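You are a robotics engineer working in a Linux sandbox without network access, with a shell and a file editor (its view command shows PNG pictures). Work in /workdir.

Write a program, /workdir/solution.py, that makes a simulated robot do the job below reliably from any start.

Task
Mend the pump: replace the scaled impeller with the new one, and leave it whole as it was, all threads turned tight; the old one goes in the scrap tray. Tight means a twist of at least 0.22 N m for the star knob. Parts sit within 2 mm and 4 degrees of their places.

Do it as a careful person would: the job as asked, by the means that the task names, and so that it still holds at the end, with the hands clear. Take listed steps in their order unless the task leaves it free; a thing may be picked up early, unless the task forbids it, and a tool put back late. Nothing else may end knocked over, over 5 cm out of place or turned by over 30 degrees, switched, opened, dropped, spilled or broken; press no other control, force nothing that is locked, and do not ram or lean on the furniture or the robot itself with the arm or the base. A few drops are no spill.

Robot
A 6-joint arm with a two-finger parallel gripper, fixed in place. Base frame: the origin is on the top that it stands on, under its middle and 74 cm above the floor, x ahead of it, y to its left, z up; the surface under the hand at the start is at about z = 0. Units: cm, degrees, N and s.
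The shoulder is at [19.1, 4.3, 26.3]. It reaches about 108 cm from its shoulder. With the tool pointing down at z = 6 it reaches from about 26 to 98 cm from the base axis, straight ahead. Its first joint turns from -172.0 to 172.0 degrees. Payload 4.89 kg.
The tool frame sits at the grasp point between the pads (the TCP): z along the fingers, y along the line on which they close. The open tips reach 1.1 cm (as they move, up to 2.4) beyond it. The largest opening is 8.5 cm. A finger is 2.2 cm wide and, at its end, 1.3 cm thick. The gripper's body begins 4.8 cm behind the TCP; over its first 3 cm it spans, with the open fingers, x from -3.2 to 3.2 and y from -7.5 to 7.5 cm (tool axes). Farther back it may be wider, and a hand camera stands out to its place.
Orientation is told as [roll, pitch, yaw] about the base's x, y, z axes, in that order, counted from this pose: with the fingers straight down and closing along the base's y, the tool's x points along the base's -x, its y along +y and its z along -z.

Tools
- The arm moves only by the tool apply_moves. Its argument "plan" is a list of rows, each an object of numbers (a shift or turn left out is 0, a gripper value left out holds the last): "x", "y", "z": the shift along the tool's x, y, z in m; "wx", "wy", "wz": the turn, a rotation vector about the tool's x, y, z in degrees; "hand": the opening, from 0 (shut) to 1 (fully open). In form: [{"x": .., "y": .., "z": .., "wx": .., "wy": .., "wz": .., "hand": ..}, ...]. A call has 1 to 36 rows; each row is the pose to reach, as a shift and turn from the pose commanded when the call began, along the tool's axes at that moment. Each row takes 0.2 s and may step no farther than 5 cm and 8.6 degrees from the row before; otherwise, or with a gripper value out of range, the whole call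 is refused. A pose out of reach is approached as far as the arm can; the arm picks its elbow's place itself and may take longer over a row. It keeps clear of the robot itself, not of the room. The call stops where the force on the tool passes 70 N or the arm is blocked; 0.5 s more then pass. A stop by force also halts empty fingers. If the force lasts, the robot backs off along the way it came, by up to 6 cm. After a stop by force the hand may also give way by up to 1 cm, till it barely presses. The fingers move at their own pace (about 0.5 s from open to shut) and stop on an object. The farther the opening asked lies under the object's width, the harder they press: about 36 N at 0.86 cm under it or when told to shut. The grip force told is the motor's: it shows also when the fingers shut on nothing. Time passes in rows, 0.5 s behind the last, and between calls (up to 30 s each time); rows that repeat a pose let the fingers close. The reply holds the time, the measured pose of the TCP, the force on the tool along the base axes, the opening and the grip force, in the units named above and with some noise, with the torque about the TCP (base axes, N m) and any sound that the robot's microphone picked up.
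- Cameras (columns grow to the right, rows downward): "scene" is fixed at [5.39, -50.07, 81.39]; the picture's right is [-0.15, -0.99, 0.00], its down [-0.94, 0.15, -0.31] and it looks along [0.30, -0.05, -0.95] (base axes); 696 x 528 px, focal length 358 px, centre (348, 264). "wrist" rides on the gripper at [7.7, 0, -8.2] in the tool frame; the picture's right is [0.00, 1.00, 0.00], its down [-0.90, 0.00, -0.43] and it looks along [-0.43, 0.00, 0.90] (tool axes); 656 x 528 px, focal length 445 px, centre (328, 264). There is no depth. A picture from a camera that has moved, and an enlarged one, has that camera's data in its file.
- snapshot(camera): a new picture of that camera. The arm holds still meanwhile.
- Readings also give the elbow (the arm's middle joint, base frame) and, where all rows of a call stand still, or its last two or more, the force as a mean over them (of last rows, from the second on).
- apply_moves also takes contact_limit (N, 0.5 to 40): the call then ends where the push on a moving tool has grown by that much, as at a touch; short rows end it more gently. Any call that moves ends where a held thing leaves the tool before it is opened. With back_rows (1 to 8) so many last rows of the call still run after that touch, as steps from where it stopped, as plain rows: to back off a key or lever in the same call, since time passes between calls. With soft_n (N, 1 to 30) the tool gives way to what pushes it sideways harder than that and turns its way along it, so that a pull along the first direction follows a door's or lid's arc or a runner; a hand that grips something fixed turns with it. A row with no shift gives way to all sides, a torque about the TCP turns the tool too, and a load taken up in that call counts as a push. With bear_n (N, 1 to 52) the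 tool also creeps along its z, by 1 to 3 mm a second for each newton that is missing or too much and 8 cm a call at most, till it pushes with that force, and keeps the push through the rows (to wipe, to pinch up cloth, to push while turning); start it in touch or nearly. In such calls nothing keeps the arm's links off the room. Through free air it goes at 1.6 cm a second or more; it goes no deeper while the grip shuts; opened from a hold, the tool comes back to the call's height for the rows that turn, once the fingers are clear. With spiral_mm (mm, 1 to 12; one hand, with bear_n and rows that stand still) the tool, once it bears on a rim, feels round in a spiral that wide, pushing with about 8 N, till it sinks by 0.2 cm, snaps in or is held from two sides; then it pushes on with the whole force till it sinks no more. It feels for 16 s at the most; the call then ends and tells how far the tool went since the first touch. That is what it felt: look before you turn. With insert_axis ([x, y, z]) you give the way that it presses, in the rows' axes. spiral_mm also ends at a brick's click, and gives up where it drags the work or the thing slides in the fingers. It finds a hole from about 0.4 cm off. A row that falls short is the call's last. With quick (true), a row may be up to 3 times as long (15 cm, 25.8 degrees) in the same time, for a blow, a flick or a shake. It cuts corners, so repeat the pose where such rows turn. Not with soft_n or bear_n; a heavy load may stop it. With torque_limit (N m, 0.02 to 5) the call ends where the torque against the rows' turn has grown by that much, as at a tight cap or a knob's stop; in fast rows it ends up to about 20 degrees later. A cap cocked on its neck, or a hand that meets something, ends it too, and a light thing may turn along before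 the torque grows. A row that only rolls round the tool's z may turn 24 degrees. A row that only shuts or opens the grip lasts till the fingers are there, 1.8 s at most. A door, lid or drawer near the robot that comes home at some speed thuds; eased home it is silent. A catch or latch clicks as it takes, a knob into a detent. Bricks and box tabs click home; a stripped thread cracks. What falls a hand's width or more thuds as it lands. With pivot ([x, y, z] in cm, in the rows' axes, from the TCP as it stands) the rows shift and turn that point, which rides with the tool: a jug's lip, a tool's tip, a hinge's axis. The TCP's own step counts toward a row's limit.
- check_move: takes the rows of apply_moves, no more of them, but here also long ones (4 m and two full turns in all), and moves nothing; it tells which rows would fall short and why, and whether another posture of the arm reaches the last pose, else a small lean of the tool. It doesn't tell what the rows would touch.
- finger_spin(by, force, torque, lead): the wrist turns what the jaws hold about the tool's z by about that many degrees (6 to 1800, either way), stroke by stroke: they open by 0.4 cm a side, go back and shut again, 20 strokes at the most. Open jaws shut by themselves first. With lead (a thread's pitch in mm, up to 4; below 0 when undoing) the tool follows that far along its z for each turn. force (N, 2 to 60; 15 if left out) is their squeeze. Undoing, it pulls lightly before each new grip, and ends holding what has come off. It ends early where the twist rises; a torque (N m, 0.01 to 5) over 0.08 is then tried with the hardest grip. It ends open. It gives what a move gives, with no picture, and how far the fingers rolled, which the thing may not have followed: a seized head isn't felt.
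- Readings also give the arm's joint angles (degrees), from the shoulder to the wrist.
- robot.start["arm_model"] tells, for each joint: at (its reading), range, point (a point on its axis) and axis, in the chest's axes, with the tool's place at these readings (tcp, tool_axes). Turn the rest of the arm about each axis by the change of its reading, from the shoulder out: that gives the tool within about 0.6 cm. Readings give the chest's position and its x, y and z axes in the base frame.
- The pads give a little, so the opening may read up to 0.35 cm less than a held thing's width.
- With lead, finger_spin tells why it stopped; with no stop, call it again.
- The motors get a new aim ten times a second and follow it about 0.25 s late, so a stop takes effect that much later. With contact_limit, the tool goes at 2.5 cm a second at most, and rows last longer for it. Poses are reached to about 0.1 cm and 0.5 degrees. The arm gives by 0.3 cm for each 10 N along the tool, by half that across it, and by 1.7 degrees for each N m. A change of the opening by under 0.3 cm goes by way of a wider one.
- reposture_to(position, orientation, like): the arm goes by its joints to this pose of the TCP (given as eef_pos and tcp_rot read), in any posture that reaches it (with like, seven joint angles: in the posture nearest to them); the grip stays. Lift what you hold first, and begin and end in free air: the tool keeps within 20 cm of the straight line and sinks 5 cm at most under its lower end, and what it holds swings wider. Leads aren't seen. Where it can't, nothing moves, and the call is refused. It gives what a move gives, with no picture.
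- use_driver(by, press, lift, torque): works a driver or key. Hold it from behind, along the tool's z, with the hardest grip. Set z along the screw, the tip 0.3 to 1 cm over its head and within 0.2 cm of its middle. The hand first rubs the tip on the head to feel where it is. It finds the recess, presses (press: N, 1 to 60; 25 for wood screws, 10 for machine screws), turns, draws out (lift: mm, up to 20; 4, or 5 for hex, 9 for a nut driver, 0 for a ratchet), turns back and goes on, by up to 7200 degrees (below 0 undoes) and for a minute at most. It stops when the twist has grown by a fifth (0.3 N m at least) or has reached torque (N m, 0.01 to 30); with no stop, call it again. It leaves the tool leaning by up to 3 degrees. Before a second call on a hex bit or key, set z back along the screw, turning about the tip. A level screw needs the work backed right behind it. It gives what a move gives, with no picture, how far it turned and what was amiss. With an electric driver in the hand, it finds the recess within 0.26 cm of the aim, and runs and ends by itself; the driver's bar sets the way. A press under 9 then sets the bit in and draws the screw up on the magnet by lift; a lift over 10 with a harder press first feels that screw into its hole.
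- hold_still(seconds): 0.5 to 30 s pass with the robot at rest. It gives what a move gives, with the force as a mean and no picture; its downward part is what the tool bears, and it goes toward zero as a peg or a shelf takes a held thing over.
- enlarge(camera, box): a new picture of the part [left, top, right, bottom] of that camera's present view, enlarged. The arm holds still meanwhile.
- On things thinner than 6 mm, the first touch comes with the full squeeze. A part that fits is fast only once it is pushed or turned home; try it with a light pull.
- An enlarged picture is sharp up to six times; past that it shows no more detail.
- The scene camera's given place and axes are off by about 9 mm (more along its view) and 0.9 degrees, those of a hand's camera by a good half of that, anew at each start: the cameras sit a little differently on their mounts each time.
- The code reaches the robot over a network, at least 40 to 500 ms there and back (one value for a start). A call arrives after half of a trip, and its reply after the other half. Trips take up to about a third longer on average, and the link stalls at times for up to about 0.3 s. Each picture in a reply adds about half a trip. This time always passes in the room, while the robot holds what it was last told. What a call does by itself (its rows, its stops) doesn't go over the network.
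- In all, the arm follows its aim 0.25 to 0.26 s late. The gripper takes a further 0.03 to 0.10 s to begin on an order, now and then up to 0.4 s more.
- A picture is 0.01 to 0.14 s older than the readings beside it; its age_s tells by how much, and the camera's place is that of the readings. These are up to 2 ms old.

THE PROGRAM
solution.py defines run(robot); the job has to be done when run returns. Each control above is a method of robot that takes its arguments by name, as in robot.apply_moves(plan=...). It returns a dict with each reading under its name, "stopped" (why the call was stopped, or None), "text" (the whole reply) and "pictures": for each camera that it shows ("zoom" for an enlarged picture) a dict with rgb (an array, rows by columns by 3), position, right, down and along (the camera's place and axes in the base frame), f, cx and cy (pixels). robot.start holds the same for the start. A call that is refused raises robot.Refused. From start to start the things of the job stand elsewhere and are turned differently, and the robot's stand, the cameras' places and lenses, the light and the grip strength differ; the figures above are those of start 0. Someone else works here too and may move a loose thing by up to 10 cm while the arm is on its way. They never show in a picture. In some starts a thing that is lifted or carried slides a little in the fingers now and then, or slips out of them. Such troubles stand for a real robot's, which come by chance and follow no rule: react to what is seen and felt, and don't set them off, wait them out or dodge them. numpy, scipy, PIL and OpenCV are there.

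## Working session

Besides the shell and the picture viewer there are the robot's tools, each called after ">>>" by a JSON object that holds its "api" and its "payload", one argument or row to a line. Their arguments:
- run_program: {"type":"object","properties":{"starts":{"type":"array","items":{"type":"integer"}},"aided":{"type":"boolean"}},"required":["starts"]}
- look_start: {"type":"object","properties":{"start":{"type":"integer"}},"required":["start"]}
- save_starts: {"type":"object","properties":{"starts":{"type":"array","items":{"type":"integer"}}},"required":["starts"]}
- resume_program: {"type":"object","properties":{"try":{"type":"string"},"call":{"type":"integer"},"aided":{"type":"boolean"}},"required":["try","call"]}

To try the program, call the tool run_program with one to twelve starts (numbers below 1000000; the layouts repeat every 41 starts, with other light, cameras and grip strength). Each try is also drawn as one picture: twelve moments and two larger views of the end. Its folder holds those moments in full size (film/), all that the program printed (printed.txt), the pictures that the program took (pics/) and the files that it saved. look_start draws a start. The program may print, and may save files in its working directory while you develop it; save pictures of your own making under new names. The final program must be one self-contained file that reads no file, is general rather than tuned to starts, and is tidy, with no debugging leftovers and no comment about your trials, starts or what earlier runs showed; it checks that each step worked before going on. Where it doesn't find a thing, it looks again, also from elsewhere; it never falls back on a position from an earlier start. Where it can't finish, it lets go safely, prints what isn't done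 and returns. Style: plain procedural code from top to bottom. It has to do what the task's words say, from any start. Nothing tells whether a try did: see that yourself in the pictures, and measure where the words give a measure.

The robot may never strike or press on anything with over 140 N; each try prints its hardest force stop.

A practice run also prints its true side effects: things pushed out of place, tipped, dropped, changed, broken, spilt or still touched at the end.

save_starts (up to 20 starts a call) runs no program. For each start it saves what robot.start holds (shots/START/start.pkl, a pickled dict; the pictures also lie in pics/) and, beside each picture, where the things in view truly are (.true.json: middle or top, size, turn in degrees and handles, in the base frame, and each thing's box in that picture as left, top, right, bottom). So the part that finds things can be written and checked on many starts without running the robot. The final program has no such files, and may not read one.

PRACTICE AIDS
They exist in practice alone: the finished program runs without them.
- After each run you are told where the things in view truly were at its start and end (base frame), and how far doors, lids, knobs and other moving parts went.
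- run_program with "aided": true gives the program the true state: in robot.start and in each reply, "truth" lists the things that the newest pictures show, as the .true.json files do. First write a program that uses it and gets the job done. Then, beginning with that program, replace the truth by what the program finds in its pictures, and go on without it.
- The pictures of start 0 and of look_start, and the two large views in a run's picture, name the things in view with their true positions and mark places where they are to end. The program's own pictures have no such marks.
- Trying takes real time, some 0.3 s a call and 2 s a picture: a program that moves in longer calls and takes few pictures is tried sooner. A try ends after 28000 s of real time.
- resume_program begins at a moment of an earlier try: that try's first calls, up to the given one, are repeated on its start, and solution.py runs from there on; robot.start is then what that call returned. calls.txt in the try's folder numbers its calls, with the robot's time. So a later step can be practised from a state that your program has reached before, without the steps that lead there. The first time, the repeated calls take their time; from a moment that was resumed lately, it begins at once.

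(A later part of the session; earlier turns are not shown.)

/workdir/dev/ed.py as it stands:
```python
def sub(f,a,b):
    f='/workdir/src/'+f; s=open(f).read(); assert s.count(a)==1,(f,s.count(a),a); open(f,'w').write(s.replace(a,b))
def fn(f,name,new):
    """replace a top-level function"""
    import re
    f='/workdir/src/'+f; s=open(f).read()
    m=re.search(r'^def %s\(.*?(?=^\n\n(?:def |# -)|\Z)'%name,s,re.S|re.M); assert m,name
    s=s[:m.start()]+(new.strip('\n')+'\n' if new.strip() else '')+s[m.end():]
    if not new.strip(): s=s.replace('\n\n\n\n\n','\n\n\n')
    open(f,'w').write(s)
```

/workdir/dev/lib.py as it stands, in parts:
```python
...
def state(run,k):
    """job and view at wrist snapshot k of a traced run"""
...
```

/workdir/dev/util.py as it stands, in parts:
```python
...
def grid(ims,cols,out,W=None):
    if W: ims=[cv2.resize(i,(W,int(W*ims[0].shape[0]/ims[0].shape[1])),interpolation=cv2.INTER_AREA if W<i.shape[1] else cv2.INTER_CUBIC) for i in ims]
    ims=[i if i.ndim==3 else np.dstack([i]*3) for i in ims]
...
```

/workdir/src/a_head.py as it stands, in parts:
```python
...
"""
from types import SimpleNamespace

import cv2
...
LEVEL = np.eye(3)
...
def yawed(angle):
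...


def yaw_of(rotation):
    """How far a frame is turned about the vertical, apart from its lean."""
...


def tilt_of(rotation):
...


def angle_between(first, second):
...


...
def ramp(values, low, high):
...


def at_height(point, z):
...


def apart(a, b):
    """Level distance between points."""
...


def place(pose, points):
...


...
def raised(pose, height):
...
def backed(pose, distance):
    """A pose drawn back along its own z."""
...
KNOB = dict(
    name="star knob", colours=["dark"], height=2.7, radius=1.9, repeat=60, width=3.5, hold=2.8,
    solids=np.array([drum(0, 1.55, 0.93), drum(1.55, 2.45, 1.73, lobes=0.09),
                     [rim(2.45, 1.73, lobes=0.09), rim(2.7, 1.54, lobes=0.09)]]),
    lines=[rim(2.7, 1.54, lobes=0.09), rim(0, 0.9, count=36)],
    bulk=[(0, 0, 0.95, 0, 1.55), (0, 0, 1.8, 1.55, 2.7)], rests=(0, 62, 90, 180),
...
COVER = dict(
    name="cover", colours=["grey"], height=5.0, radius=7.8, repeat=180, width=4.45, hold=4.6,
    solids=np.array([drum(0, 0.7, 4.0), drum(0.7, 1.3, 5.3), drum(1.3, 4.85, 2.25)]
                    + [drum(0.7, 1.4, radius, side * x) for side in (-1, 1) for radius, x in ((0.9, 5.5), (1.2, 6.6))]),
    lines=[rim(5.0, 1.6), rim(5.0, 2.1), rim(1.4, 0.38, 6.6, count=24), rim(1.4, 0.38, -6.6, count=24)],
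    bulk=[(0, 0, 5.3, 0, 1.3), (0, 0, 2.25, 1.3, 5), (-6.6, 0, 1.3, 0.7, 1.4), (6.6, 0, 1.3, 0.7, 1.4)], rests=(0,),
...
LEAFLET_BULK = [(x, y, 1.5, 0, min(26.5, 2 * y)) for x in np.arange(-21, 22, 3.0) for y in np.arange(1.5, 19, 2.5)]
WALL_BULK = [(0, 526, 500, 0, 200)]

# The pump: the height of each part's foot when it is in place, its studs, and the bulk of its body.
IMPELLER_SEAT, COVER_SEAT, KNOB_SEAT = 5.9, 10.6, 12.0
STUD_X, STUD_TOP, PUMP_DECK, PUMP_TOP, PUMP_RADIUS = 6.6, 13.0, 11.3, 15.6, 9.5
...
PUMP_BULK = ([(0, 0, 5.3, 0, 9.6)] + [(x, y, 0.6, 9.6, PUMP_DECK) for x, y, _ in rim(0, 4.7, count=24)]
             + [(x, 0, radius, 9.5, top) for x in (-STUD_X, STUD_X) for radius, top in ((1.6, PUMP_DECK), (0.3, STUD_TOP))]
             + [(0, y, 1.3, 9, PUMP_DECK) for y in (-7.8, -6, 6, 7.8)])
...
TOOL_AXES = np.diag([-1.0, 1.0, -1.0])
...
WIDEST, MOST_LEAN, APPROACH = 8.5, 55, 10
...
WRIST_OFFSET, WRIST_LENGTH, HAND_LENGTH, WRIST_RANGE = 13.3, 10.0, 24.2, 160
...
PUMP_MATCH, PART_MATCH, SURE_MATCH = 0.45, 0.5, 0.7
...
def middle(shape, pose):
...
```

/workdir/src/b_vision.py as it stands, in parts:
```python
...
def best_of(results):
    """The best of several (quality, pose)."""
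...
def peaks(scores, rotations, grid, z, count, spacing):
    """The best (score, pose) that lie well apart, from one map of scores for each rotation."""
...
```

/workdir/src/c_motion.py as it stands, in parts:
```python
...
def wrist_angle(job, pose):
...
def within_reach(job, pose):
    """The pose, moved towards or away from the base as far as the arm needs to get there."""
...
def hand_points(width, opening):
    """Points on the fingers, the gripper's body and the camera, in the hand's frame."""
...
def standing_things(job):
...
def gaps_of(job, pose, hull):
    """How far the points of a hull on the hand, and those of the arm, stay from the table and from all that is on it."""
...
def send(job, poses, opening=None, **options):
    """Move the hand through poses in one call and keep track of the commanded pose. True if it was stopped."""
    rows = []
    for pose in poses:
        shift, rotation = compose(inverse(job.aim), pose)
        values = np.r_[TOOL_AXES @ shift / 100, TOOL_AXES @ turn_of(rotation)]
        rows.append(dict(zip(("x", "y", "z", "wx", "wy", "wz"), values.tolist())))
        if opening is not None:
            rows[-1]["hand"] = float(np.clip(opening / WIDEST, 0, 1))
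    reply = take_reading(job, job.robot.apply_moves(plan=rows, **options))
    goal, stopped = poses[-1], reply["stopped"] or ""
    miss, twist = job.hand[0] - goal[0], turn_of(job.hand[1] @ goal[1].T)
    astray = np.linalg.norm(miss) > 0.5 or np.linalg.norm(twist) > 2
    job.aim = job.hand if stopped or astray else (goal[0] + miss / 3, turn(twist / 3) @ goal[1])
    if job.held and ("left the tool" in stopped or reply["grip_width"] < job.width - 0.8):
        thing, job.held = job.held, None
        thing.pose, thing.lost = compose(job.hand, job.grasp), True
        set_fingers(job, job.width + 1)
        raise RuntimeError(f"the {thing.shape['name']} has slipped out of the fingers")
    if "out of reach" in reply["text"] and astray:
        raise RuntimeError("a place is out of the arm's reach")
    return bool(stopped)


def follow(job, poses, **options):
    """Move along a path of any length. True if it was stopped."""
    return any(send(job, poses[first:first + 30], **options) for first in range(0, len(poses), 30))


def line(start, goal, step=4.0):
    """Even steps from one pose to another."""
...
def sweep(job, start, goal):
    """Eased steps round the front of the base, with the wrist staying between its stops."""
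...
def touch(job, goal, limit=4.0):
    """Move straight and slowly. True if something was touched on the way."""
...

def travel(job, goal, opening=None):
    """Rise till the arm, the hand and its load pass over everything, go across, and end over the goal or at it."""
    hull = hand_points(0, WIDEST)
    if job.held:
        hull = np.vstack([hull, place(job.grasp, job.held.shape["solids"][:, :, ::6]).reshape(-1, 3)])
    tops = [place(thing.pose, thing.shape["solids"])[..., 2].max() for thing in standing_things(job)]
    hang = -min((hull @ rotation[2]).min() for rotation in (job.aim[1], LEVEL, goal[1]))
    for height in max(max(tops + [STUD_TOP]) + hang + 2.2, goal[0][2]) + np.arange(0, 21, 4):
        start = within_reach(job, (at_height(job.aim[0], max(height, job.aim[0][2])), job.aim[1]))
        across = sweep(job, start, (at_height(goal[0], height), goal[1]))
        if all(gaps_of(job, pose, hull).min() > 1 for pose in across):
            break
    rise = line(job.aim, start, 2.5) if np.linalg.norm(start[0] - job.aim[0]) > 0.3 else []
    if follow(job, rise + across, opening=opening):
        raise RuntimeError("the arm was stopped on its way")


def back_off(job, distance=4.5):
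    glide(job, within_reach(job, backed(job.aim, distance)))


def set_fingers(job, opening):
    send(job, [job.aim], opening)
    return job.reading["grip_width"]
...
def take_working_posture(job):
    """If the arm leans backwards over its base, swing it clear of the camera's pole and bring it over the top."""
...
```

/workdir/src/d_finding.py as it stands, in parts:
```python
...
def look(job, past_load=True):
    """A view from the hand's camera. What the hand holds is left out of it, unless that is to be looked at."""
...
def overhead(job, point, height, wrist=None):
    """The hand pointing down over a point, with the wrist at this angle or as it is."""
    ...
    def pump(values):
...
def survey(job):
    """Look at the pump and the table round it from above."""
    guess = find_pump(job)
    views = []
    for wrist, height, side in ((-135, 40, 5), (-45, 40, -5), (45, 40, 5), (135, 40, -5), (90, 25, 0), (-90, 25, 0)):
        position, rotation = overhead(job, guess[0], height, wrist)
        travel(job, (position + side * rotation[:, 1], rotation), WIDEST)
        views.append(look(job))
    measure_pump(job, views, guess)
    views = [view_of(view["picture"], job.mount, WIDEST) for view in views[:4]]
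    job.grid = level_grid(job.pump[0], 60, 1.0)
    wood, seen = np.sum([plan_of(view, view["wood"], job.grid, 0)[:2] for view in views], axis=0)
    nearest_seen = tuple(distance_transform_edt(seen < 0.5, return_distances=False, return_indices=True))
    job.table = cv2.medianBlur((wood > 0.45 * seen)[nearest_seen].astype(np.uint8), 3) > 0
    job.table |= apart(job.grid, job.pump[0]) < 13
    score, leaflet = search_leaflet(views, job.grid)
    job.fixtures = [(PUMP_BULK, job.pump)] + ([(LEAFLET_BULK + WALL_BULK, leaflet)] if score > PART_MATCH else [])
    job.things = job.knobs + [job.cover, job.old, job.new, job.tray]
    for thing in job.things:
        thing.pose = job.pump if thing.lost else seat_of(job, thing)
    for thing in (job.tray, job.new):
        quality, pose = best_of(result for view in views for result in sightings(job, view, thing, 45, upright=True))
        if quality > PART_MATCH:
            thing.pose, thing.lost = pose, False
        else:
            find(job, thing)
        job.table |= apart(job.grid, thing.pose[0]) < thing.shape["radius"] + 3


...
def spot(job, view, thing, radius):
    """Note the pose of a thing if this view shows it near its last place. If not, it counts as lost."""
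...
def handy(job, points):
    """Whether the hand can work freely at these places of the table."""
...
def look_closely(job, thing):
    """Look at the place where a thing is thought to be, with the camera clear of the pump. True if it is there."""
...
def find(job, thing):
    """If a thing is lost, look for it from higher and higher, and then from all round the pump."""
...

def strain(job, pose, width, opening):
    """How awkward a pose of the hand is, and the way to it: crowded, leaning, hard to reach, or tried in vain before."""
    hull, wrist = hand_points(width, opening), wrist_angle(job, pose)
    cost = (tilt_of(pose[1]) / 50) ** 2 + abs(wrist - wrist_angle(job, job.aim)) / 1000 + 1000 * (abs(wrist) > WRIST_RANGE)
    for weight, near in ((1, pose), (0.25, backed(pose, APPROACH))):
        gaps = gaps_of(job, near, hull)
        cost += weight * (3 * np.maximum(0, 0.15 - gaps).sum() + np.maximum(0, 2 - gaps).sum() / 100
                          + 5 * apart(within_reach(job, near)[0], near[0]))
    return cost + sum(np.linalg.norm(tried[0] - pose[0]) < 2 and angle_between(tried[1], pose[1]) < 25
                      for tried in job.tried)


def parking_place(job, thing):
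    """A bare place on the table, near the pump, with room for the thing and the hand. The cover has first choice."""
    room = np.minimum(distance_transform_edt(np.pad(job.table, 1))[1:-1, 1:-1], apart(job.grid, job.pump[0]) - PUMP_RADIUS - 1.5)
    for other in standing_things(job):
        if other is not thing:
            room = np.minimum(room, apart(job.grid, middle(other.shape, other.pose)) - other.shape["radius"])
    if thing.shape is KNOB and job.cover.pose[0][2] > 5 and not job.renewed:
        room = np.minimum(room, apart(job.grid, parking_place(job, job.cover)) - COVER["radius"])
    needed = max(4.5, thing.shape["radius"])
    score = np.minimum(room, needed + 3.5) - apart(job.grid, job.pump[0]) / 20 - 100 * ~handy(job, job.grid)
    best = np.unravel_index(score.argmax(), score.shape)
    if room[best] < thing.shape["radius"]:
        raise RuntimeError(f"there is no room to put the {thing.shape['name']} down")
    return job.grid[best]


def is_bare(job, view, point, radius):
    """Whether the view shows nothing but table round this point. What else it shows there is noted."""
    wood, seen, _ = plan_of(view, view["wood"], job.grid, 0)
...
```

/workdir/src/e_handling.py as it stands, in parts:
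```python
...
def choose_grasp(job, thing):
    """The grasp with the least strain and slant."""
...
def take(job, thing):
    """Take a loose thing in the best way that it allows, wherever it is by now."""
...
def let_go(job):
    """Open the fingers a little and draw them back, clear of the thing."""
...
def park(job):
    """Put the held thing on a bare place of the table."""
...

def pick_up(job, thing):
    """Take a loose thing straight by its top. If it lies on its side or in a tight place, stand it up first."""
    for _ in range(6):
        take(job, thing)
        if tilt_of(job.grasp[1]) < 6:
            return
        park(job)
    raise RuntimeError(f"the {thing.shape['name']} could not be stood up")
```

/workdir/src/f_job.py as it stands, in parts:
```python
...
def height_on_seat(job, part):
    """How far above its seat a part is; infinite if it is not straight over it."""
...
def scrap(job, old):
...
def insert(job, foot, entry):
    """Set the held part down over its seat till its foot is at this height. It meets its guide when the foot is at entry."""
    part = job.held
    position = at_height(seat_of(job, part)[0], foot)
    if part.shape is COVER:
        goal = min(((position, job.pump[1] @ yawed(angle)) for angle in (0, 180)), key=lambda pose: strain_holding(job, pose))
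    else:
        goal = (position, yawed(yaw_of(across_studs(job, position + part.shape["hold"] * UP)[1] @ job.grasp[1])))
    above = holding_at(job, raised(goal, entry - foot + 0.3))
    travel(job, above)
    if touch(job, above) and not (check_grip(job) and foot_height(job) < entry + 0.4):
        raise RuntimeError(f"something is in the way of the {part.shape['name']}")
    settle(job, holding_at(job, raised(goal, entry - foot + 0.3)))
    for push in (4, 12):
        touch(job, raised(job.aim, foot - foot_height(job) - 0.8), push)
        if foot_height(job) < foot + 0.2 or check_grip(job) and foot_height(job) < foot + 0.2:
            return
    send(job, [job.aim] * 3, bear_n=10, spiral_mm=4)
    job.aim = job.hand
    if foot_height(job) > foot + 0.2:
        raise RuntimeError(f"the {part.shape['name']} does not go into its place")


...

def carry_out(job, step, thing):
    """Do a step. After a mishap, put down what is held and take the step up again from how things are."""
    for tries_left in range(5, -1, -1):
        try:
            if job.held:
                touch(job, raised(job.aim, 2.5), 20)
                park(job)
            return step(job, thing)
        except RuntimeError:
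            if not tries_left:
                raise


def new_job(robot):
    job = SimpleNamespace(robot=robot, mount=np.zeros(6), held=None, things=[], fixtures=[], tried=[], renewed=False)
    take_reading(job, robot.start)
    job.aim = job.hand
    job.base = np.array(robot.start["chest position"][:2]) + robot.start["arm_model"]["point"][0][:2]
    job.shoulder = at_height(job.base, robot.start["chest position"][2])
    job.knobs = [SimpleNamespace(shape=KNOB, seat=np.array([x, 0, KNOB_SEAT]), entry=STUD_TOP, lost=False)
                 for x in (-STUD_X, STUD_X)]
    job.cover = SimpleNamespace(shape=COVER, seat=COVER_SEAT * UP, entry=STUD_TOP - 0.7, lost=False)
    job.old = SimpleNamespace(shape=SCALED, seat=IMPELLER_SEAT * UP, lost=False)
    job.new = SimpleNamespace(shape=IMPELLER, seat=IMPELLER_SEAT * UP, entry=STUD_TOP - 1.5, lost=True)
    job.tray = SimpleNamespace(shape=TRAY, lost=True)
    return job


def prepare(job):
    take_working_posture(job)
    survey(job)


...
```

```bash
cd /workdir && python - <<'E'
import sys; sys.path.insert(0,'dev')
from ed import *
sub('a_head.py','WALL_BULK = [(0, 526, 500, 0, 200)]\n','''WALL_BULK = [(0, 534, 500, 0, 200)]

# The robot's own stand, and the pole of the scene camera on it.
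STAND_BULK = [(1.5, -5.5, 21, 0, 10), (-9, -17, 4, 0, 200)]
''')
sub('d_finding.py','''    job.fixtures = [(PUMP_BULK, job.pump)] + ([(LEAFLET_BULK + WALL_BULK, leaflet)] if score > PART_MATCH else [])
''','''    job.fixtures = [(PUMP_BULK, job.pump), (STAND_BULK, (np.zeros(3), LEVEL))]
    if score > PART_MATCH:
        job.fixtures.append((LEAFLET_BULK + WALL_BULK, leaflet))
''')
sub('c_motion.py','''    if "out of reach" in reply["text"] and astray:
        raise RuntimeError("a place is out of the arm's reach")
    return bool(stopped)
''','''    return bool(stopped) or astray and "out of reach" in reply["text"]
''')
sub('c_motion.py','True if it was stopped."""\n    rows','True if it fell short."""\n    rows')
sub('c_motion.py','"""Move along a path of any length. True if it was stopped."""','"""Move along a path of any length. True if it fell short."""')
fn('c_motion.py','travel','''
def travel(job, goal, opening=None):
    """Rise till the arm, the hand and its load pass over everything, go across, and end over the goal or at it."""
    hull = hand_points(0, WIDEST)
    if job.held:
        hull = np.vstack([hull, place(job.grasp, job.held.shape["solids"][:, :, ::6]).reshape(-1, 3)])
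    top = max([STUD_TOP] + [place(thing.pose, thing.shape["solids"])[..., 2].max() for thing in standing_things(job)])
    hang = -min((hull @ rotation[2]).min() for rotation in (job.aim[1], LEVEL, goal[1]))
    routes = []
    for extra in range(0, 21, 4):
        height = max(top + hang + 2.2, goal[0][2]) + extra
        start = within_reach(job, (at_height(job.aim[0], max(height, job.aim[0][2])), job.aim[1]))
        across = sweep(job, start, (at_height(goal[0], height), goal[1]))
        crowding = max(0, 1 - min(gaps_of(job, pose, hull).min() for pose in across))
        routes.append((crowding + extra / 20, [job.aim] + line(job.aim, start, 2.5) + across))
        if not crowding:
            break
    path = min(routes, key=lambda route: route[0])[1]
    if follow(job, path[1:], opening=opening):
        reached = np.argmin([np.linalg.norm(pose[0] - job.hand[0]) + angle_between(pose[1], job.hand[1]) for pose in path])
        follow(job, line(job.aim, path[max(0, reached - 3)], 2.0))
        raise RuntimeError("the arm was stopped on its way")
''')
fn('d_finding.py','strain','''
def strain(job, pose, width, opening):
    """How awkward a pose of the hand is, and the way to it: crowded, leaning, hard to reach, or tried in vain before."""
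    hull, wrist = hand_points(width, opening), wrist_angle(job, pose)
    cost = (tilt_of(pose[1]) / 50) ** 2 + abs(wrist - wrist_angle(job, job.aim)) / 1000
    cost += ramp(abs(wrist), 120, WRIST_RANGE) / 2 + 1000 * (abs(wrist) > WRIST_RANGE)
    for weight, near in ((1, pose), (0.25, backed(pose, APPROACH))):
        gaps = gaps_of(job, near, hull)
        cost += weight * (3 * np.maximum(0, 0.15 - gaps).sum() + np.maximum(0, 2 - gaps).sum() / 100
                          + 5 * apart(within_reach(job, near)[0], near[0]))
    return cost + sum(np.linalg.norm(tried[0] - pose[0]) < 2 and angle_between(tried[1], pose[1]) < 25
                      for tried in job.tried)
''')
fn('d_finding.py','parking_place','''
def parking_place(job, thing):
    """A bare place on the table, near the pump, with room for the thing and the arm. The cover has first choice."""
    shape, from_pump = thing.shape, apart(job.grid, job.pump[0])
    taken = [(middle(other.shape, other.pose), other.shape["radius"]) for other in standing_things(job) if other is not thing]
    if shape is KNOB and job.cover.pose[0][2] > 5 and not job.renewed:
        taken.append((parking_place(job, job.cover), COVER["radius"]))
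    room = np.minimum.reduce([distance_transform_edt(np.pad(job.table, 1))[1:-1, 1:-1], from_pump - PUMP_RADIUS - 1.5]
                             + [apart(job.grid, point) - radius for point, radius in taken])
    scores = np.where(handy(job, job.grid) & (room >= shape["radius"]),
                      np.minimum(room, max(4.5, shape["radius"]) + 3) - from_pump / 12, -9)
    places = [(score - 3 * min(strain(job, overhead(job, point, shape["hold"], wrist), shape["width"], shape["width"] + 2.2)
                               for wrist in (-90, 0, 90)), point)
              for score, (point, _) in peaks(scores[None], [LEVEL], job.grid, 0, 40, 3) if score > -9]
    if not places:
        raise RuntimeError(f"there is no room to put the {shape['name']} down")
    return best_of(places)[1]
''')
fn('e_handling.py','pick_up','''
def pick_up(job, thing):
    """Take a loose thing by its top. If it lies on its side or in a tight place, stand it up in the open first."""
    for _ in range(6):
        take(job, thing)
        if tilt_of(job.grasp[1]) < (6 if thing.shape is KNOB else 20):
            return
        park(job)
    raise RuntimeError(f"the {thing.shape['name']} could not be stood up")
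''')
sub('f_job.py','send(job, [job.aim] * 3, bear_n=10, spiral_mm=4)','send(job, [job.aim] * 3, bear_n=10, spiral_mm=4, insert_axis=(TOOL_AXES @ -job.aim[1][2]).tolist())')
E
cat > dev/t14.py <<'E'
import sys,time; sys.path.insert(0,'/workdir/dev')
from lib import *
import copy
ims=[]
for run in sorted(glob.glob('runs/017*')):
    run=os.path.basename(run)
    job,view=state(run,7); job.tried=[]
    job.fixtures=[job.fixtures[0],(STAND_BULK,(np.zeros(3),LEVEL)),(LEAFLET_BULK+WALL_BULK,job.fixtures[1][1])]
    im=np.dstack([job.table*120]*3).astype(np.uint8); im[handy(job,job.grid)&job.table]+=40; im=cv2.resize(im,None,fx=4,fy=4,interpolation=0)
    def circ(p,r,c): cv2.circle(im,tuple(np.round((p[:2]-job.grid[0,0,:2]+.5)*4).astype(int)),int(r*4),c,1)
    circ(job.pump[0],8,(255,255,255)); circ(job.tray.pose[0],7,(255,0,0)); circ(job.new.pose[0],3.5,(0,100,255)); circ(job.base,8,(255,255,0))
    for x,y,r,_,h in LEAFLET_BULK: circ(place(job.fixtures[2][1],[x,y,0]),0.5,(255,255,200))
    t=time.time()
    for th in job.knobs+[job.cover]:
        job.held=th; p=parking_place(job,th); job.held=None; th.pose=(p,LEVEL); circ(p,th.shape['radius'],(0,255,0))
    g=choose_grasp(job,job.new)
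    print(run,'%.1f'%(time.time()-t),g.slant,[round(strain(job,x.hand,x.width,x.width+2.2),2) for x in (g,choose_grasp(job,job.cover),choose_grasp(job,job.knobs[0]),choose_grasp(job,job.knobs[1]))])
    ims.append(im[::-1])
grid(ims,4,'/tmp/m.png')
E
python dev/t14.py
```

```text
017_start0 6.6 0 [np.float64(0.35), np.float64(0.29), np.float64(0.35), np.float64(0.35)]
017_start31 6.7 15 [np.float64(0.43), np.float64(0.33), np.float64(0.42), np.float64(0.4)]
017_start50 4.5 15 [np.float64(0.33), np.float64(0.33), np.float64(0.36), np.float64(0.37)]
017_start54 4.9 0 [np.float64(0.35), np.float64(0.33), np.float64(0.35), np.float64(0.32)]
017_start55 5.2 0 [np.float64(0.4), np.float64(0.32), np.float64(0.43), np.float64(0.4)]
017_start7 4.0 0 [np.float64(0.37), np.float64(0.27), np.float64(0.36), np.float64(0.39)]
017_start70 3.6 0 [np.float64(0.36), np.float64(0.29), np.float64(0.36), np.float64(0.36)]
017_start74 5.2 0 [np.float64(0.35), np.float64(0.29), np.float64(0.39), np.float64(0.37)]
```

View /tmp/m.png

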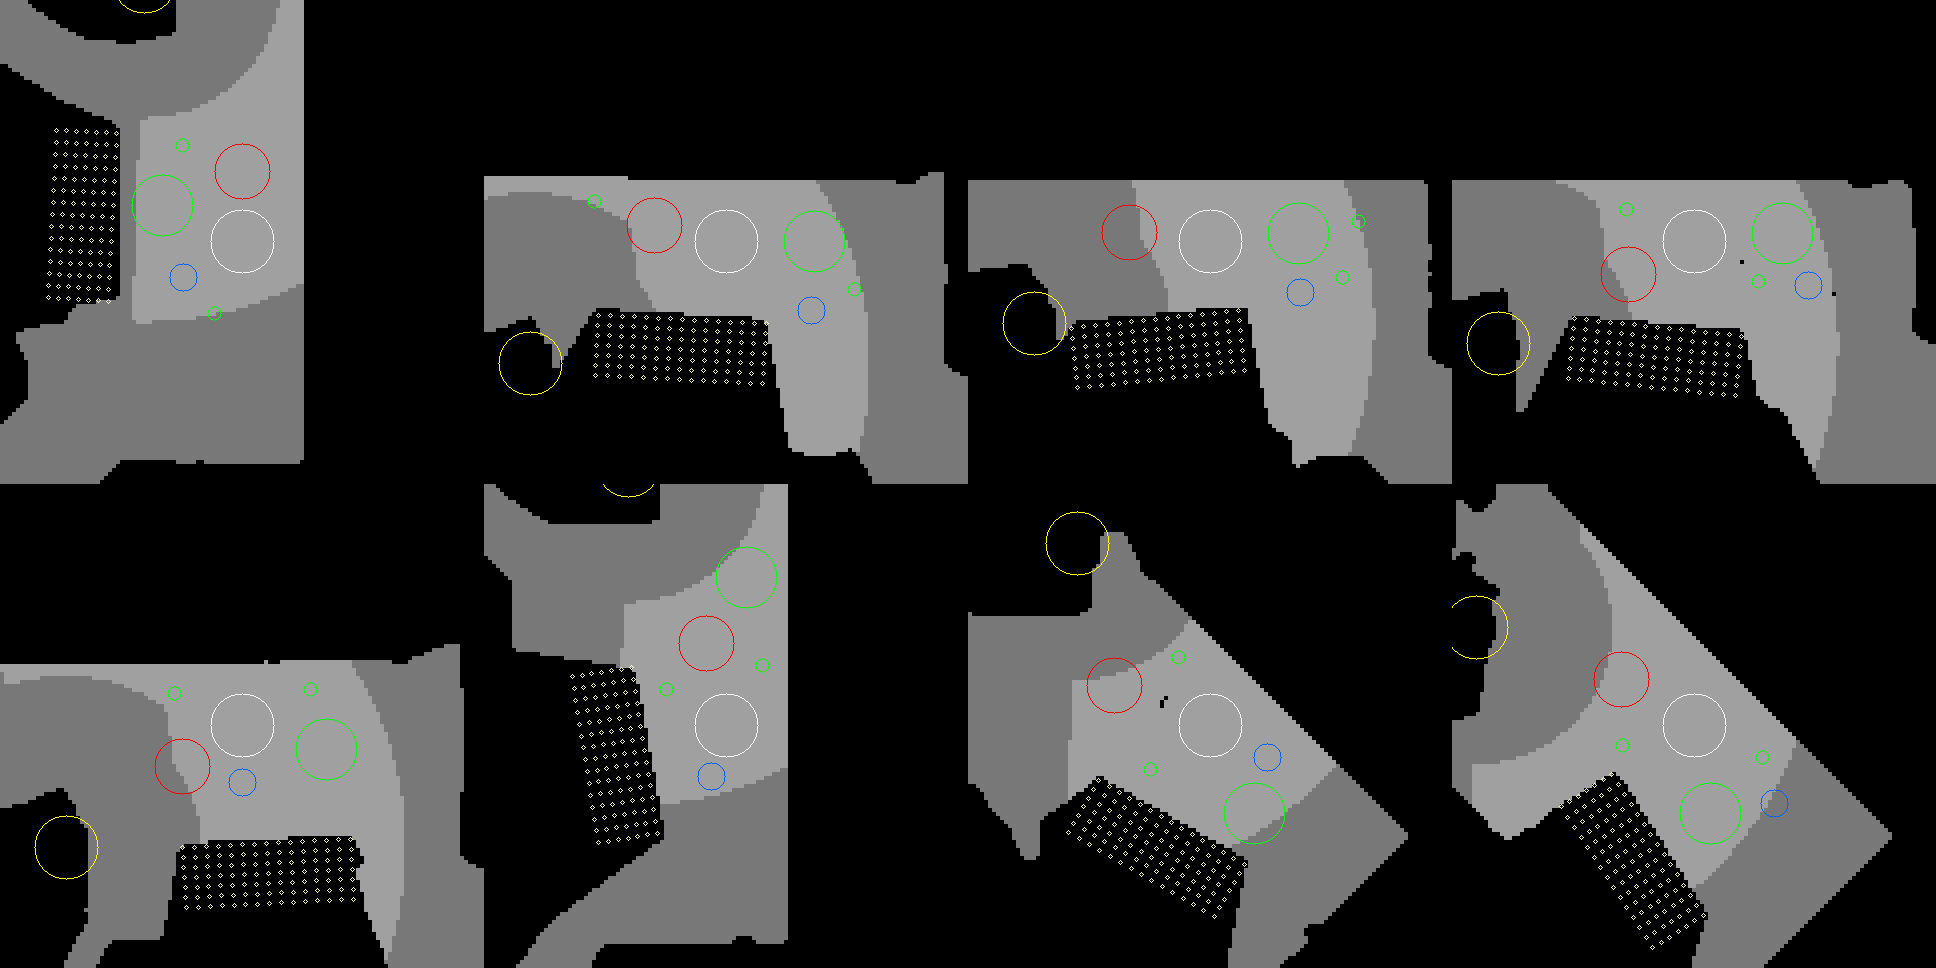

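```bash
cd /workdir && python - <<'E'
import sys; sys.path.insert(0,'dev')
from ed import *
sub('a_head.py','from types import SimpleNamespace\n','from contextlib import suppress\nfrom types import SimpleNamespace\n')
sub('d_finding.py','''    if shape is KNOB and job.cover.pose[0][2] > 5 and not job.renewed:''','''    if shape is KNOB and min(job.cover.pose[0][2], job.old.pose[0][2]) > IMPELLER_SEAT - 1:''')
sub('d_finding.py','''    room = np.minimum.reduce([distance_transform_edt(np.pad(job.table, 1))[1:-1, 1:-1], from_pump - PUMP_RADIUS - 1.5]
                             + [apart(job.grid, point) - radius for point, radius in taken])
    scores = np.where(handy(job, job.grid) & (room >= shape["radius"]),
                      np.minimum(room, max(4.5, shape["radius"]) + 3) - from_pump / 12, -9)
''','''    from_edge = distance_transform_edt(np.pad(job.table, 1))[1:-1, 1:-1]
    room = np.minimum.reduce([from_edge] + [apart(job.grid, point) - radius for point, radius in taken])
    scores = np.minimum(room, max(4.0, shape["radius"]) + 3) + np.minimum(from_edge, 15) / 4 - from_pump / 12
    scores[~handy(job, job.grid) | (room < shape["radius"])] = -9
''')
sub('d_finding.py','''    if shape is KNOB and min(''','''    taken.append((job.pump[0], PUMP_RADIUS + 1.5))
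    if shape is KNOB and min(''')
sub('f_job.py',', tried=[], renewed=False)',', tried=[])')
s=open('src/f_job.py').read()
a=s.index('def carry_out('); b=s.index('def new_job('); c=s.index('def prepare(')
s=s[:a]+'''def inspect(job, old):
    """See that the pump is whole, and that the scaled impeller lies in the tray."""
    travel(job, overhead(job, job.pump[0], 25), WIDEST)
    view = look(job)
    for part in [job.cover] + job.knobs:
        if not spot(job, view, part, 8) or height_on_seat(job, part) > 0.4:
            raise RuntimeError(f"the {part.shape['name']} is not in its place")
    for thing in (job.tray, old):
        look_closely(job, thing)
        find(job, thing)
    scrap(job, old)


# ---------------------------------------------------------------- the job

'''+s[b:c]+'''def prepare(job, _):
    take_working_posture(job)
    survey(job)


def carry_out(job, step, thing):
    """Do a step. After a mishap, put down what is held and take the step up again from how things are."""
    for tries_left in range(5, -1, -1):
        try:
            if job.held:
                touch(job, raised(job.aim, 2.5), 20)
                park(job)
            return step(job, thing)
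        except (RuntimeError, job.robot.Refused):
            if not tries_left:
                raise


def leave_off(job):
    """Put down what is still held, on a bare place or else right below, and lift the open hand clear."""
    with suppress(RuntimeError, job.robot.Refused):
        if job.held:
            park(job)
    with suppress(RuntimeError, job.robot.Refused):
        if job.held:
            touch(job, raised(job.aim, -job.aim[0][2]))
            let_go(job)
        travel(job, (at_height(job.aim[0], 35), yawed(yaw_of(job.aim[1]))), WIDEST)


def run(robot):
    job = new_job(robot)
    steps = [("find the pump and its parts", prepare, None),
             ("take off the first knob", unscrew, job.knobs[0]),
             ("take off the second knob", unscrew, job.knobs[1]),
             ("take off the cover", put_aside, job.cover),
             ("put the scaled impeller in the tray", scrap, job.old),
             ("fit the new impeller", fit_part, job.new),
             ("put the cover back", fit_part, job.cover),
             ("tighten the first knob", screw_on, job.knobs[0]),
             ("tighten the second knob", screw_on, job.knobs[1]),
             ("see that all is in its place", inspect, job.old)]
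    for index, (_, step, thing) in enumerate(steps):
        try:
            carry_out(job, step, thing)
        except (RuntimeError, robot.Refused) as error:
            if step is scrap and job.old.lost:
                continue
            print(f"Stopped, because {error}. Not done: {'; '.join(words for words, _, _ in steps[index:])}.")
            break
    else:
        print("The pump is mended.")
    leave_off(job)
'''
open('src/f_job.py','w').write(s)
E
cat > dev/x5.py <<'E'

_rng = None; _seen = {}
def DROP(job):
    global _rng
    if _rng is None: _rng = np.random.default_rng(int(abs(sum(job.robot.start['eef_pos'])) * 1000) + SEED)
    on_pump = job.held.pose[0][2] > 5 and apart(job.held.pose[0], job.pump[0]) < 8
    key = (id(job.held), job.old.pose[0][2] > 5 and apart(job.old.pose[0], job.pump[0]) < 2)
    _seen[key] = _seen.get(key, 0) + 1
    if _seen[key] > 1 or _rng.random() > RATE[job.held.shape['name']]: return 1e9
    return _rng.uniform(6, 36)
SEED = 1
RATE = {'star knob': 0.6, 'cover': 0.5, 'new impeller': 0.6, 'scaled impeller': 0.8}
E
dev/build.sh dev/x5.py
```

```text
(no output)
```

>>> {"api": "run_program", "payload": {
  "starts": [0,7,31,50,54,70,74,55],
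  "aided": true
}}

```text
start 0: the program ran to its end; ended at 1172 s after 267 calls; force stops 0; side effects: none; picture: runs/018_start0/film.png
truly, at the start (base frame, cm): new impeller middle [15.7, -74.1, 3.5], turned 5.0 degrees; pump cover middle [30.5, -65.0, 13.1], turned 90.0 degrees; star knob middle [30.5, -71.6, 13.4], turned 90.0 degrees; star knob middle [30.5, -58.4, 13.4], turned 90.0 degrees; scaled impeller middle [30.5, -65.0, 9.4], turned 90.0 degrees; pump scrap top [30.6, -47.4, 0.4], turned 173.0 degrees; scrap tray middle [30.6, -47.4, 1.8], turned 173.0 degrees
truly, at the end (base frame, cm): new impeller middle [30.5, -65.1, 9.4], turned -180.0 degrees; pump cover middle [30.4, -65.0, 13.1], turned 90.0 degrees; star knob middle [30.5, -71.6, 13.4], turned 27.0 degrees; star knob middle [30.5, -58.4, 13.4], turned 88.0 degrees; scaled impeller middle [30.7, -47.2, 3.9], turned 115.0 degrees; pump scrap top [30.6, -47.4, 0.4], turned 173.0 degrees; scrap tray middle [30.6, -47.4, 1.8], turned 173.0 degrees
The pump is mended.

start 7: the program ran to its end; ended at 585 s after 139 calls; force stops 0; side effects: pump knob0 on the floor; picture: runs/018_start7/film.png
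truly, at the start (base frame, cm): new impeller middle [26.5, -77.9, 3.5], turned 17.0 degrees; pump cover middle [30.3, -65.0, 13.1], turned 90.0 degrees; star knob middle [30.3, -71.6, 13.4], turned 90.0 degrees; star knob middle [30.3, -58.4, 13.4], turned 90.0 degrees; scaled impeller middle [30.3, -65.0, 9.4], turned 90.0 degrees; pump scrap top [25.4, -44.3, 0.4], turned 95.0 degrees
truly, at the end (base frame, cm): new impeller middle [26.5, -77.9, 3.5], turned 17.0 degrees; pump cover middle [30.3, -65.0, 13.1], turned 90.0 degrees; star knob middle [54.3, -68.9, -72.6], turned -115.0 degrees; star knob middle [30.3, -58.4, 13.4], turned 90.0 degrees; scaled impeller middle [30.3, -65.0, 9.4], turned 90.0 degrees; pump scrap top [25.4, -44.3, 0.4], turned 95.0 degrees; leaflet middle [2.1, -73.3, 13.3], turned 100.0 degrees; scrap tray middle [25.4, -44.3, 1.8], turned 95.0 degrees
Stopped, because the star knob could not be picked up. Not done: take off the first knob; take off the second knob; take off the cover; put the scaled impeller in the tray; fit the new impeller; put the cover back; tighten the first knob; tighten the second knob; see that all is in its place.

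start 31: the program ran to its end; ended at 921 s after 213 calls; force stops 0; side effects: none; picture: runs/018_start31/film.png
truly, at the start (base frame, cm): new impeller middle [76.3, 13.1, 3.5], turned -48.0 degrees; pump cover middle [55.0, 30.5, 13.1], turned 180.0 degrees; star knob middle [61.6, 30.5, 13.3], turned 180.0 degrees; star knob middle [48.4, 30.5, 13.3], turned 180.0 degrees; pump scrap top [37.1, 34.4, 0.4], turned -168.0 degrees; scrap tray middle [37.1, 34.4, 1.8], turned -168.0 degrees; leaflet middle [43.3, 3.0, 13.3], turned 177.0 degrees
truly, at the end (base frame, cm): new impeller middle [76.3, 13.1, 3.5], turned -48.0 degrees; pump cover middle [55.0, 30.6, 13.1], turned -180.0 degrees; star knob middle [21.8, 40.3, 1.5], turned 150.0 degrees; star knob middle [86.0, 18.7, 1.4], turned -90.0 degrees; scaled impeller middle [55.0, 30.5, 9.4], turned 180.0 degrees; pump scrap top [37.1, 34.4, 0.4], turned -168.0 degrees; leaflet middle [43.3, 3.0, 13.3], turned 177.0 degrees; scrap tray middle [37.1, 34.4, 1.8], turned -168.0 degrees
Stopped, because the star knob could not be picked up. Not done: take off the second knob; take off the cover; put the scaled impeller in the tray; fit the new impeller; put the cover back; tighten the first knob; tighten the second knob; see that all is in its place.

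start 50: the program ran to its end; ended at 1538 s after 379 calls; force stops 0; side effects: pump scaled was dropped, not set down; picture: runs/018_start50/film.png
truly, at the start (base frame, cm): new impeller middle [72.5, 7.7, 3.5], turned 144.0 degrees; pump cover middle [50.0, 20.5, 13.1], turned 180.0 degrees; star knob middle [56.6, 20.5, 13.3], turned 180.0 degrees; star knob middle [43.4, 20.5, 13.3], turned 180.0 degrees; pump scrap top [30.0, 23.1, 0.4], turned -147.0 degrees; scrap tray middle [30.0, 23.1, 1.8], turned -147.0 degrees
truly, at the end (base frame, cm): new impeller middle [49.9, 20.4, 9.4], turned 83.0 degrees; pump cover middle [50.0, 20.5, 13.1], turned 180.0 degrees; star knob middle [86.7, 1.9, 1.5], turned -106.0 degrees; star knob middle [43.4, 20.5, 13.3], turned -11.0 degrees; scaled impeller middle [29.3, 22.9, 3.9], turned -165.0 degrees; pump scrap top [30.0, 23.1, 0.4], turned -147.0 degrees; leaflet middle [38.5, -6.7, 13.3], turned -175.0 degrees; scrap tray middle [30.0, 23.1, 1.8], turned -147.0 degrees
Stopped, because the star knob could not be picked up. Not done: tighten the second knob; see that all is in its place.

start 54: the program ran to its end; ended at 1307 s after 354 calls; force stops 0; side effects: none; picture: runs/018_start54/film.png
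truly, at the start (base frame, cm): new impeller middle [83.5, 14.4, 3.5], turned 103.0 degrees; pump cover middle [55.0, 25.5, 13.1], turned -180.0 degrees; star knob middle [61.6, 25.5, 13.3], turned -180.0 degrees; star knob middle [48.4, 25.5, 13.3], turned -180.0 degrees; scaled impeller middle [55.0, 25.5, 9.4], turned 180.0 degrees; pump scrap top [38.6, 17.1, 0.4], turned 170.0 degrees; leaflet middle [45.3, -4.1, 13.3], turned 175.0 degrees; scrap tray middle [38.6, 17.1, 1.8], turned 170.0 degrees
truly, at the end (base frame, cm): pump cover middle [54.9, 25.5, 13.1], turned -180.0 degrees; star knob middle [61.6, 25.5, 13.3], turned -121.0 degrees; star knob middle [48.4, 25.5, 13.3], turned -29.0 degrees; scaled impeller middle [38.3, 17.0, 3.9], turned 75.0 degrees; pump scrap top [38.6, 17.1, 0.4], turned 170.0 degrees; scrap tray middle [38.6, 17.1, 1.8], turned 170.0 degrees; leaflet middle [45.3, -4.1, 13.3], turned 175.0 degrees
The pump is mended.

start 70: the program ran to its end; ended at 1554 s after 367 calls; force stops 0; side effects: none; picture: runs/018_start70/film.png
truly, at the start (base frame, cm): new impeller middle [53.4, -53.6, 3.5], turned -103.0 degrees; pump cover middle [39.3, -45.6, 13.1], turned 135.0 degrees; star knob middle [43.9, -50.3, 13.3], turned 135.0 degrees; star knob middle [34.6, -40.9, 13.3], turned 135.0 degrees; scaled impeller middle [39.3, -45.6, 9.4], turned 135.0 degrees; pump scrap top [15.1, -35.6, 0.4], turned 113.0 degrees; scrap tray middle [15.1, -35.6, 1.8], turned 113.0 degrees; leaflet middle [25.4, -76.9, 13.3], turned 150.0 degrees
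truly, at the end (base frame, cm): pump cover middle [39.2, -45.5, 13.1], turned 135.0 degrees; star knob middle [43.9, -50.3, 13.3], turned -44.0 degrees; star knob middle [34.6, -40.9, 13.3], turned -109.0 degrees; scaled impeller middle [15.4, -35.5, 3.9], turned -74.0 degrees; pump scrap top [15.1, -35.6, 0.4], turned 113.0 degrees; scrap tray middle [15.1, -35.6, 1.8], turned 113.0 degrees
The pump is mended.

start 74: the program ran to its end; ended at 1239 s after 331 calls; force stops 0; side effects: none; picture: runs/018_start74/film.png
truly, at the start (base frame, cm): new impeller middle [80.6, -43.8, 3.5], turned 7.0 degrees; pump cover middle [60.5, -24.4, 13.1], turned 135.0 degrees; star knob middle [65.1, -29.0, 13.3], turned 135.0 degrees; star knob middle [55.8, -19.7, 13.3], turned 135.0 degrees; scaled impeller middle [60.5, -24.4, 9.4], turned 135.0 degrees; pump scrap top [42.2, -12.7, 0.4], turned -42.0 degrees; scrap tray middle [42.2, -12.7, 1.8], turned -42.0 degrees
truly, at the end (base frame, cm): new impeller middle [60.4, -24.5, 9.4], turned -153.0 degrees; pump cover middle [60.4, -24.4, 13.1], turned 135.0 degrees; star knob middle [65.1, -29.0, 13.3], turned 115.0 degrees; star knob middle [55.8, -19.7, 13.3], turned 74.0 degrees; scaled impeller middle [45.5, -15.2, 3.4], turned 111.0 degrees; pump scrap top [42.4, -12.9, 0.4], turned -42.0 degrees; scrap tray middle [42.4, -12.9, 1.8], turned -42.0 degrees
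The pump is mended.

start 55: the program ran to its end; ended at 1073 s after 252 calls; force stops 0; side effects: pump knob1 on the floor; picture: runs/018_start55/film.png
truly, at the start (base frame, cm): new impeller middle [50.0, 16.1, 3.5], turned -175.0 degrees; pump cover middle [50.0, 30.5, 13.1], turned -180.0 degrees; star knob middle [56.6, 30.5, 13.3], turned -180.0 degrees; star knob middle [43.4, 30.5, 13.3], turned -180.0 degrees; pump scrap top [35.0, 20.4, 0.4], turned -173.0 degrees; leaflet middle [56.2, -7.3, 13.3], turned -177.0 degrees
truly, at the end (base frame, cm): new impeller middle [50.1, 30.5, 9.4], turned 125.0 degrees; pump cover middle [50.1, 30.5, 13.1], turned 180.0 degrees; star knob middle [68.0, 34.4, 1.4], turned -90.0 degrees; star knob middle [32.5, 37.8, -72.5], turned -176.0 degrees; scaled impeller middle [35.2, 20.6, 3.9], turned 179.0 degrees; pump scrap top [35.0, 20.4, 0.4], turned -173.0 degrees; scrap tray middle [35.0, 20.4, 1.8], turned -173.0 degrees; leaflet middle [56.2, -7.3, 13.3], turned -177.0 degrees
Stopped, because the arm was stopped on its way. Not done: tighten the first knob; tighten the second knob; see that all is in its place.
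```

```bash
cd /workdir && cat > dev/E <<'E'
#!/bin/bash
# events of a run
for d in /workdir/runs/$1*; do echo "== $(basename $d)"; awk '/INJECT/{print NR": "$0; n=2; next} /left the tool/&&!inj{print NR": SLIP"; n=1} n>0&&/TRUE/{sub(/^ */,""); print "     "$0; n--} /^  !|leant/{sub(/^ */,""); print NR": "substr($0,1,'${2:-110}')}' $d/log.txt | uniq -f1 -c | sed 's/^ *1 //' | cut -c1-200; done
E
chmod +x dev/E; dev/E 018
```

```text
== 018_start0
62: INJECT star knob row 8 of 10
     TRUE new impeller [15.6, -74.1] y6.0 t0 z0.0 ; star knob [21.4, -77.5] y-57.0 t58 z-0.7
69: !unscrew RuntimeError('the star knob has slipped out of the fingers')
     TRUE star knob [21.4, -77.5] y-59.0 t58 z-0.7
246: INJECT scaled impeller row 15 of 20
     TRUE scaled impeller [30.7, -47.5] y90.0 t0 z0.4
     TRUE scaled impeller [31.0, -47.2] y115.0 t0 z14.9
291: SLIP
     TRUE new impeller [16.1, -77.2] y17.0 t62 z-2.5
295: !fit_part RuntimeError('the new impeller has slipped out of the fingers')
== 018_start31
70: INJECT star knob row 7 of 20
     TRUE star knob [86.0, 18.7] y-90.0 t0 z0.0
77: !unscrew RuntimeError('the star knob has slipped out of the fingers')
     TRUE star knob [61.6, 30.5] y20.0 t0 z12.3
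130: INJECT star knob row 4 of 20
     TRUE star knob [27.8, 44.2] y62.0 t180 z0.0
137: !unscrew RuntimeError('the star knob has slipped out of the fingers')
     TRUE star knob [27.8, 44.2] y62.0 t180 z2.4
      5 300: !unscrew RuntimeError('the star knob could not be picked up')
== 018_start50
63: INJECT star knob row 8 of 18
     TRUE star knob [57.6, 20.3] y-64.0 t0 z14.7
70: !unscrew RuntimeError('the star knob has slipped out of the fingers')
     TRUE star knob [57.4, 20.3] y-64.0 t4 z14.6
157: INJECT star knob row 7 of 13
     TRUE star knob [75.3, 21.4] y-75.0 t0 z0.0
164: !unscrew RuntimeError('the star knob has slipped out of the fingers')
     TRUE pump cover [49.9, 20.5] y-180.0 t0 z10.6
244: INJECT scaled impeller row 11 of 12
     TRUE scaled impeller [29.3, 22.9] y-165.0 t0 z0.4
249: !scrap RuntimeError('the scaled impeller has slipped out of the fingers')
     TRUE new impeller [72.4, 7.7] y143.0 t0 z0.0
339: INJECT cover row 11 of 24
     TRUE pump cover [73.1, 4.2] y-169.0 t0 z0.0
344: !fit_part RuntimeError('the cover has slipped out of the fingers')
     TRUE pump cover [73.1, 4.1] y-169.0 t0 z0.0
460: INJECT star knob row 0 of 29
     TRUE star knob [82.9, 12.5] y-76.0 t0 z0.0
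465: !screw_on RuntimeError('the star knob has slipped out of the fingers')
     TRUE star knob [82.9, 12.5] y-76.0 t1 z0.0
563: INJECT star knob row 13 of 15
     TRUE star knob [86.7, 1.9] y-106.0 t58 z-0.7
568: !screw_on RuntimeError('the star knob has slipped out of the fingers')
      5 631: !screw_on RuntimeError('the star knob could not be picked up')
== 018_start54
69: INJECT star knob row 7 of 20
     TRUE star knob [36.7, 33.1] y158.0 t58 z-0.7
76: !unscrew RuntimeError('the star knob has slipped out of the fingers')
     TRUE star knob [36.7, 33.1] y160.0 t58 z-0.7
169: INJECT star knob row 0 of 3
     TRUE star knob [32.0, 29.4] y-60.0 t0 z0.0
176: !unscrew RuntimeError('the star knob has slipped out of the fingers')
     TRUE pump cover [55.0, 25.5] y180.0 t0 z10.6
216: INJECT cover row 2 of 10
     TRUE pump cover [56.6, 25.7] y179.0 t2 z12.0
222: !put_aside RuntimeError('the cover has slipped out of the fingers')
     TRUE pump cover [56.6, 25.6] y179.0 t2 z14.5
304: INJECT scaled impeller row 0 of 20
     TRUE scaled impeller [38.3, 17.0] y75.0 t0 z0.4
309: !scrap RuntimeError('the scaled impeller has slipped out of the fingers')
     TRUE new impeller [83.5, 14.3] y103.0 t0 z0.0
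347: INJECT new impeller row 18 of 19
     TRUE new impeller [55.0, 25.4] y143.0 t0 z5.9
352: !fit_part RuntimeError('the new impeller has slipped out of the fingers')
     TRUE pump cover [77.0, 27.4] y-180.0 t0 z0.0
390: INJECT cover row 5 of 15
     TRUE pump cover [76.9, 27.6] y-180.0 t0 z0.0
395: !fit_part RuntimeError('the cover has slipped out of the fingers')
     TRUE pump cover [76.8, 27.6] y-180.0 t0 z0.0
472: INJECT star knob row 17 of 29
     TRUE star knob [36.0, 31.6] y38.0 t0 z0.0
477: !screw_on RuntimeError('the star knob has slipped out of the fingers')
     TRUE star knob [36.0, 31.5] y38.0 t1 z0.0
577: INJECT star knob row 5 of 20
     TRUE star knob [16.5, 34.7] y-124.0 t180 z0.0
582: !screw_on RuntimeError('the star knob has slipped out of the fingers')
     TRUE rubber gasket [-23.0, 28.5] y180.0 t0 z1.7 ; gasket rest [-23.0, 28.5] y180.0 t0 z0.0
== 018_start55
122: INJECT star knob row 14 of 21
     TRUE star knob [84.0, 31.5] y-90.0 t0 z0.0
     TRUE star knob [68.0, 34.3] y-90.0 t0 z16.7
220: INJECT scaled impeller row 10 of 21
     TRUE scaled impeller [35.2, 20.6] y179.0 t0 z0.4
225: !scrap RuntimeError('the scaled impeller has slipped out of the fingers')
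     TRUE new impeller [50.1, 16.0] y-175.0 t0 z0.0
321: INJECT cover row 1 of 6
     TRUE star knob [32.3, 35.5] y121.0 t1 z0.0
     TRUE star knob [32.2, 35.5] y121.0 t1 z2.5
355: INJECT star knob row 15 of 26
     TRUE star knob [32.5, 37.8] y-176.0 t58 z-75.3
360: !screw_on RuntimeError('the star knob has slipped out of the fingers')
      2 448: !screw_on RuntimeError('the star knob could not be picked up')
      3 533: !screw_on RuntimeError('the arm was stopped on its way')
== 018_start7
68: INJECT star knob row 5 of 12
     TRUE star knob [54.3, -68.9] y-115.0 t180 z-74.0
75: !unscrew RuntimeError('the star knob has slipped out of the fingers')
      5 128: !unscrew RuntimeError('the star knob could not be picked up')
== 018_start70
68: INJECT star knob row 8 of 20
     TRUE star knob [21.3, -50.4] y-120.0 t0 z0.0
75: !unscrew RuntimeError('the star knob has slipped out of the fingers')
     TRUE star knob [34.6, -40.9] y-65.0 t0 z12.2
127: INJECT star knob row 9 of 21
     TRUE star knob [36.6, -62.3] y-100.0 t180 z0.0
134: !unscrew RuntimeError('the star knob has slipped out of the fingers')
     TRUE star knob [36.6, -62.4] y-100.0 t180 z2.4
211: SLIP
     TRUE star knob [42.3, -63.4] y-76.0 t90 z0.0
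217: !unscrew RuntimeError('the star knob has slipped out of the fingers')
      2 287: !unscrew RuntimeError('the star knob could not be picked up')
489: INJECT scaled impeller row 0 of 22
     TRUE scaled impeller [39.2, -45.6] y130.0 t0 z5.9
494: !scrap RuntimeError('the scaled impeller has slipped out of the fingers')
     TRUE scaled impeller [39.2, -45.6] y129.0 t0 z5.9
583: INJECT new impeller row 5 of 7
     TRUE new impeller [39.2, -45.6] y-84.0 t0 z5.9
588: !fit_part RuntimeError('the new impeller has slipped out of the fingers')
     TRUE pump cover [57.2, -67.5] y135.0 t0 z2.4
669: INJECT star knob row 4 of 9
     TRUE star knob [43.9, -50.3] y159.0 t0 z12.6
     TRUE star knob [43.9, -50.3] y161.0 t0 z12.6
== 018_start74
159: INJECT cover row 1 of 20
     TRUE pump cover [66.2, -45.9] y120.0 t0 z0.0
165: !put_aside RuntimeError('the cover has slipped out of the fingers')
     TRUE scaled impeller [60.5, -24.5] y134.0 t0 z8.4
207: INJECT scaled impeller row 7 of 21
     TRUE scaled impeller [45.5, -15.2] y111.0 t62 z-2.0 ; scrap tray [42.4, -12.9] y-42.0 t0 z0.0
212: !scrap RuntimeError('the scaled impeller has slipped out of the fingers')
     TRUE new impeller [80.7, -43.8] y8.0 t0 z0.0
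250: SLIP
     TRUE new impeller [75.4, -39.1] y23.0 t63 z-3.1 ; star knob [75.4, -34.5] y103.0 t0 z0.0
254: !fit_part RuntimeError('the new impeller has slipped out of the fingers')
448: INJECT star knob row 8 of 30
     TRUE star knob [75.7, -35.4] y36.0 t180 z0.0
453: !screw_on RuntimeError('the star knob has slipped out of the fingers')
     TRUE star knob [75.7, -35.4] y36.0 t180 z2.4
682: INJECT star knob row 2 of 4
     TRUE star knob [55.8, -19.7] y105.0 t0 z12.6
     TRUE star knob [55.8, -19.7] y145.0 t0 z12.3
```

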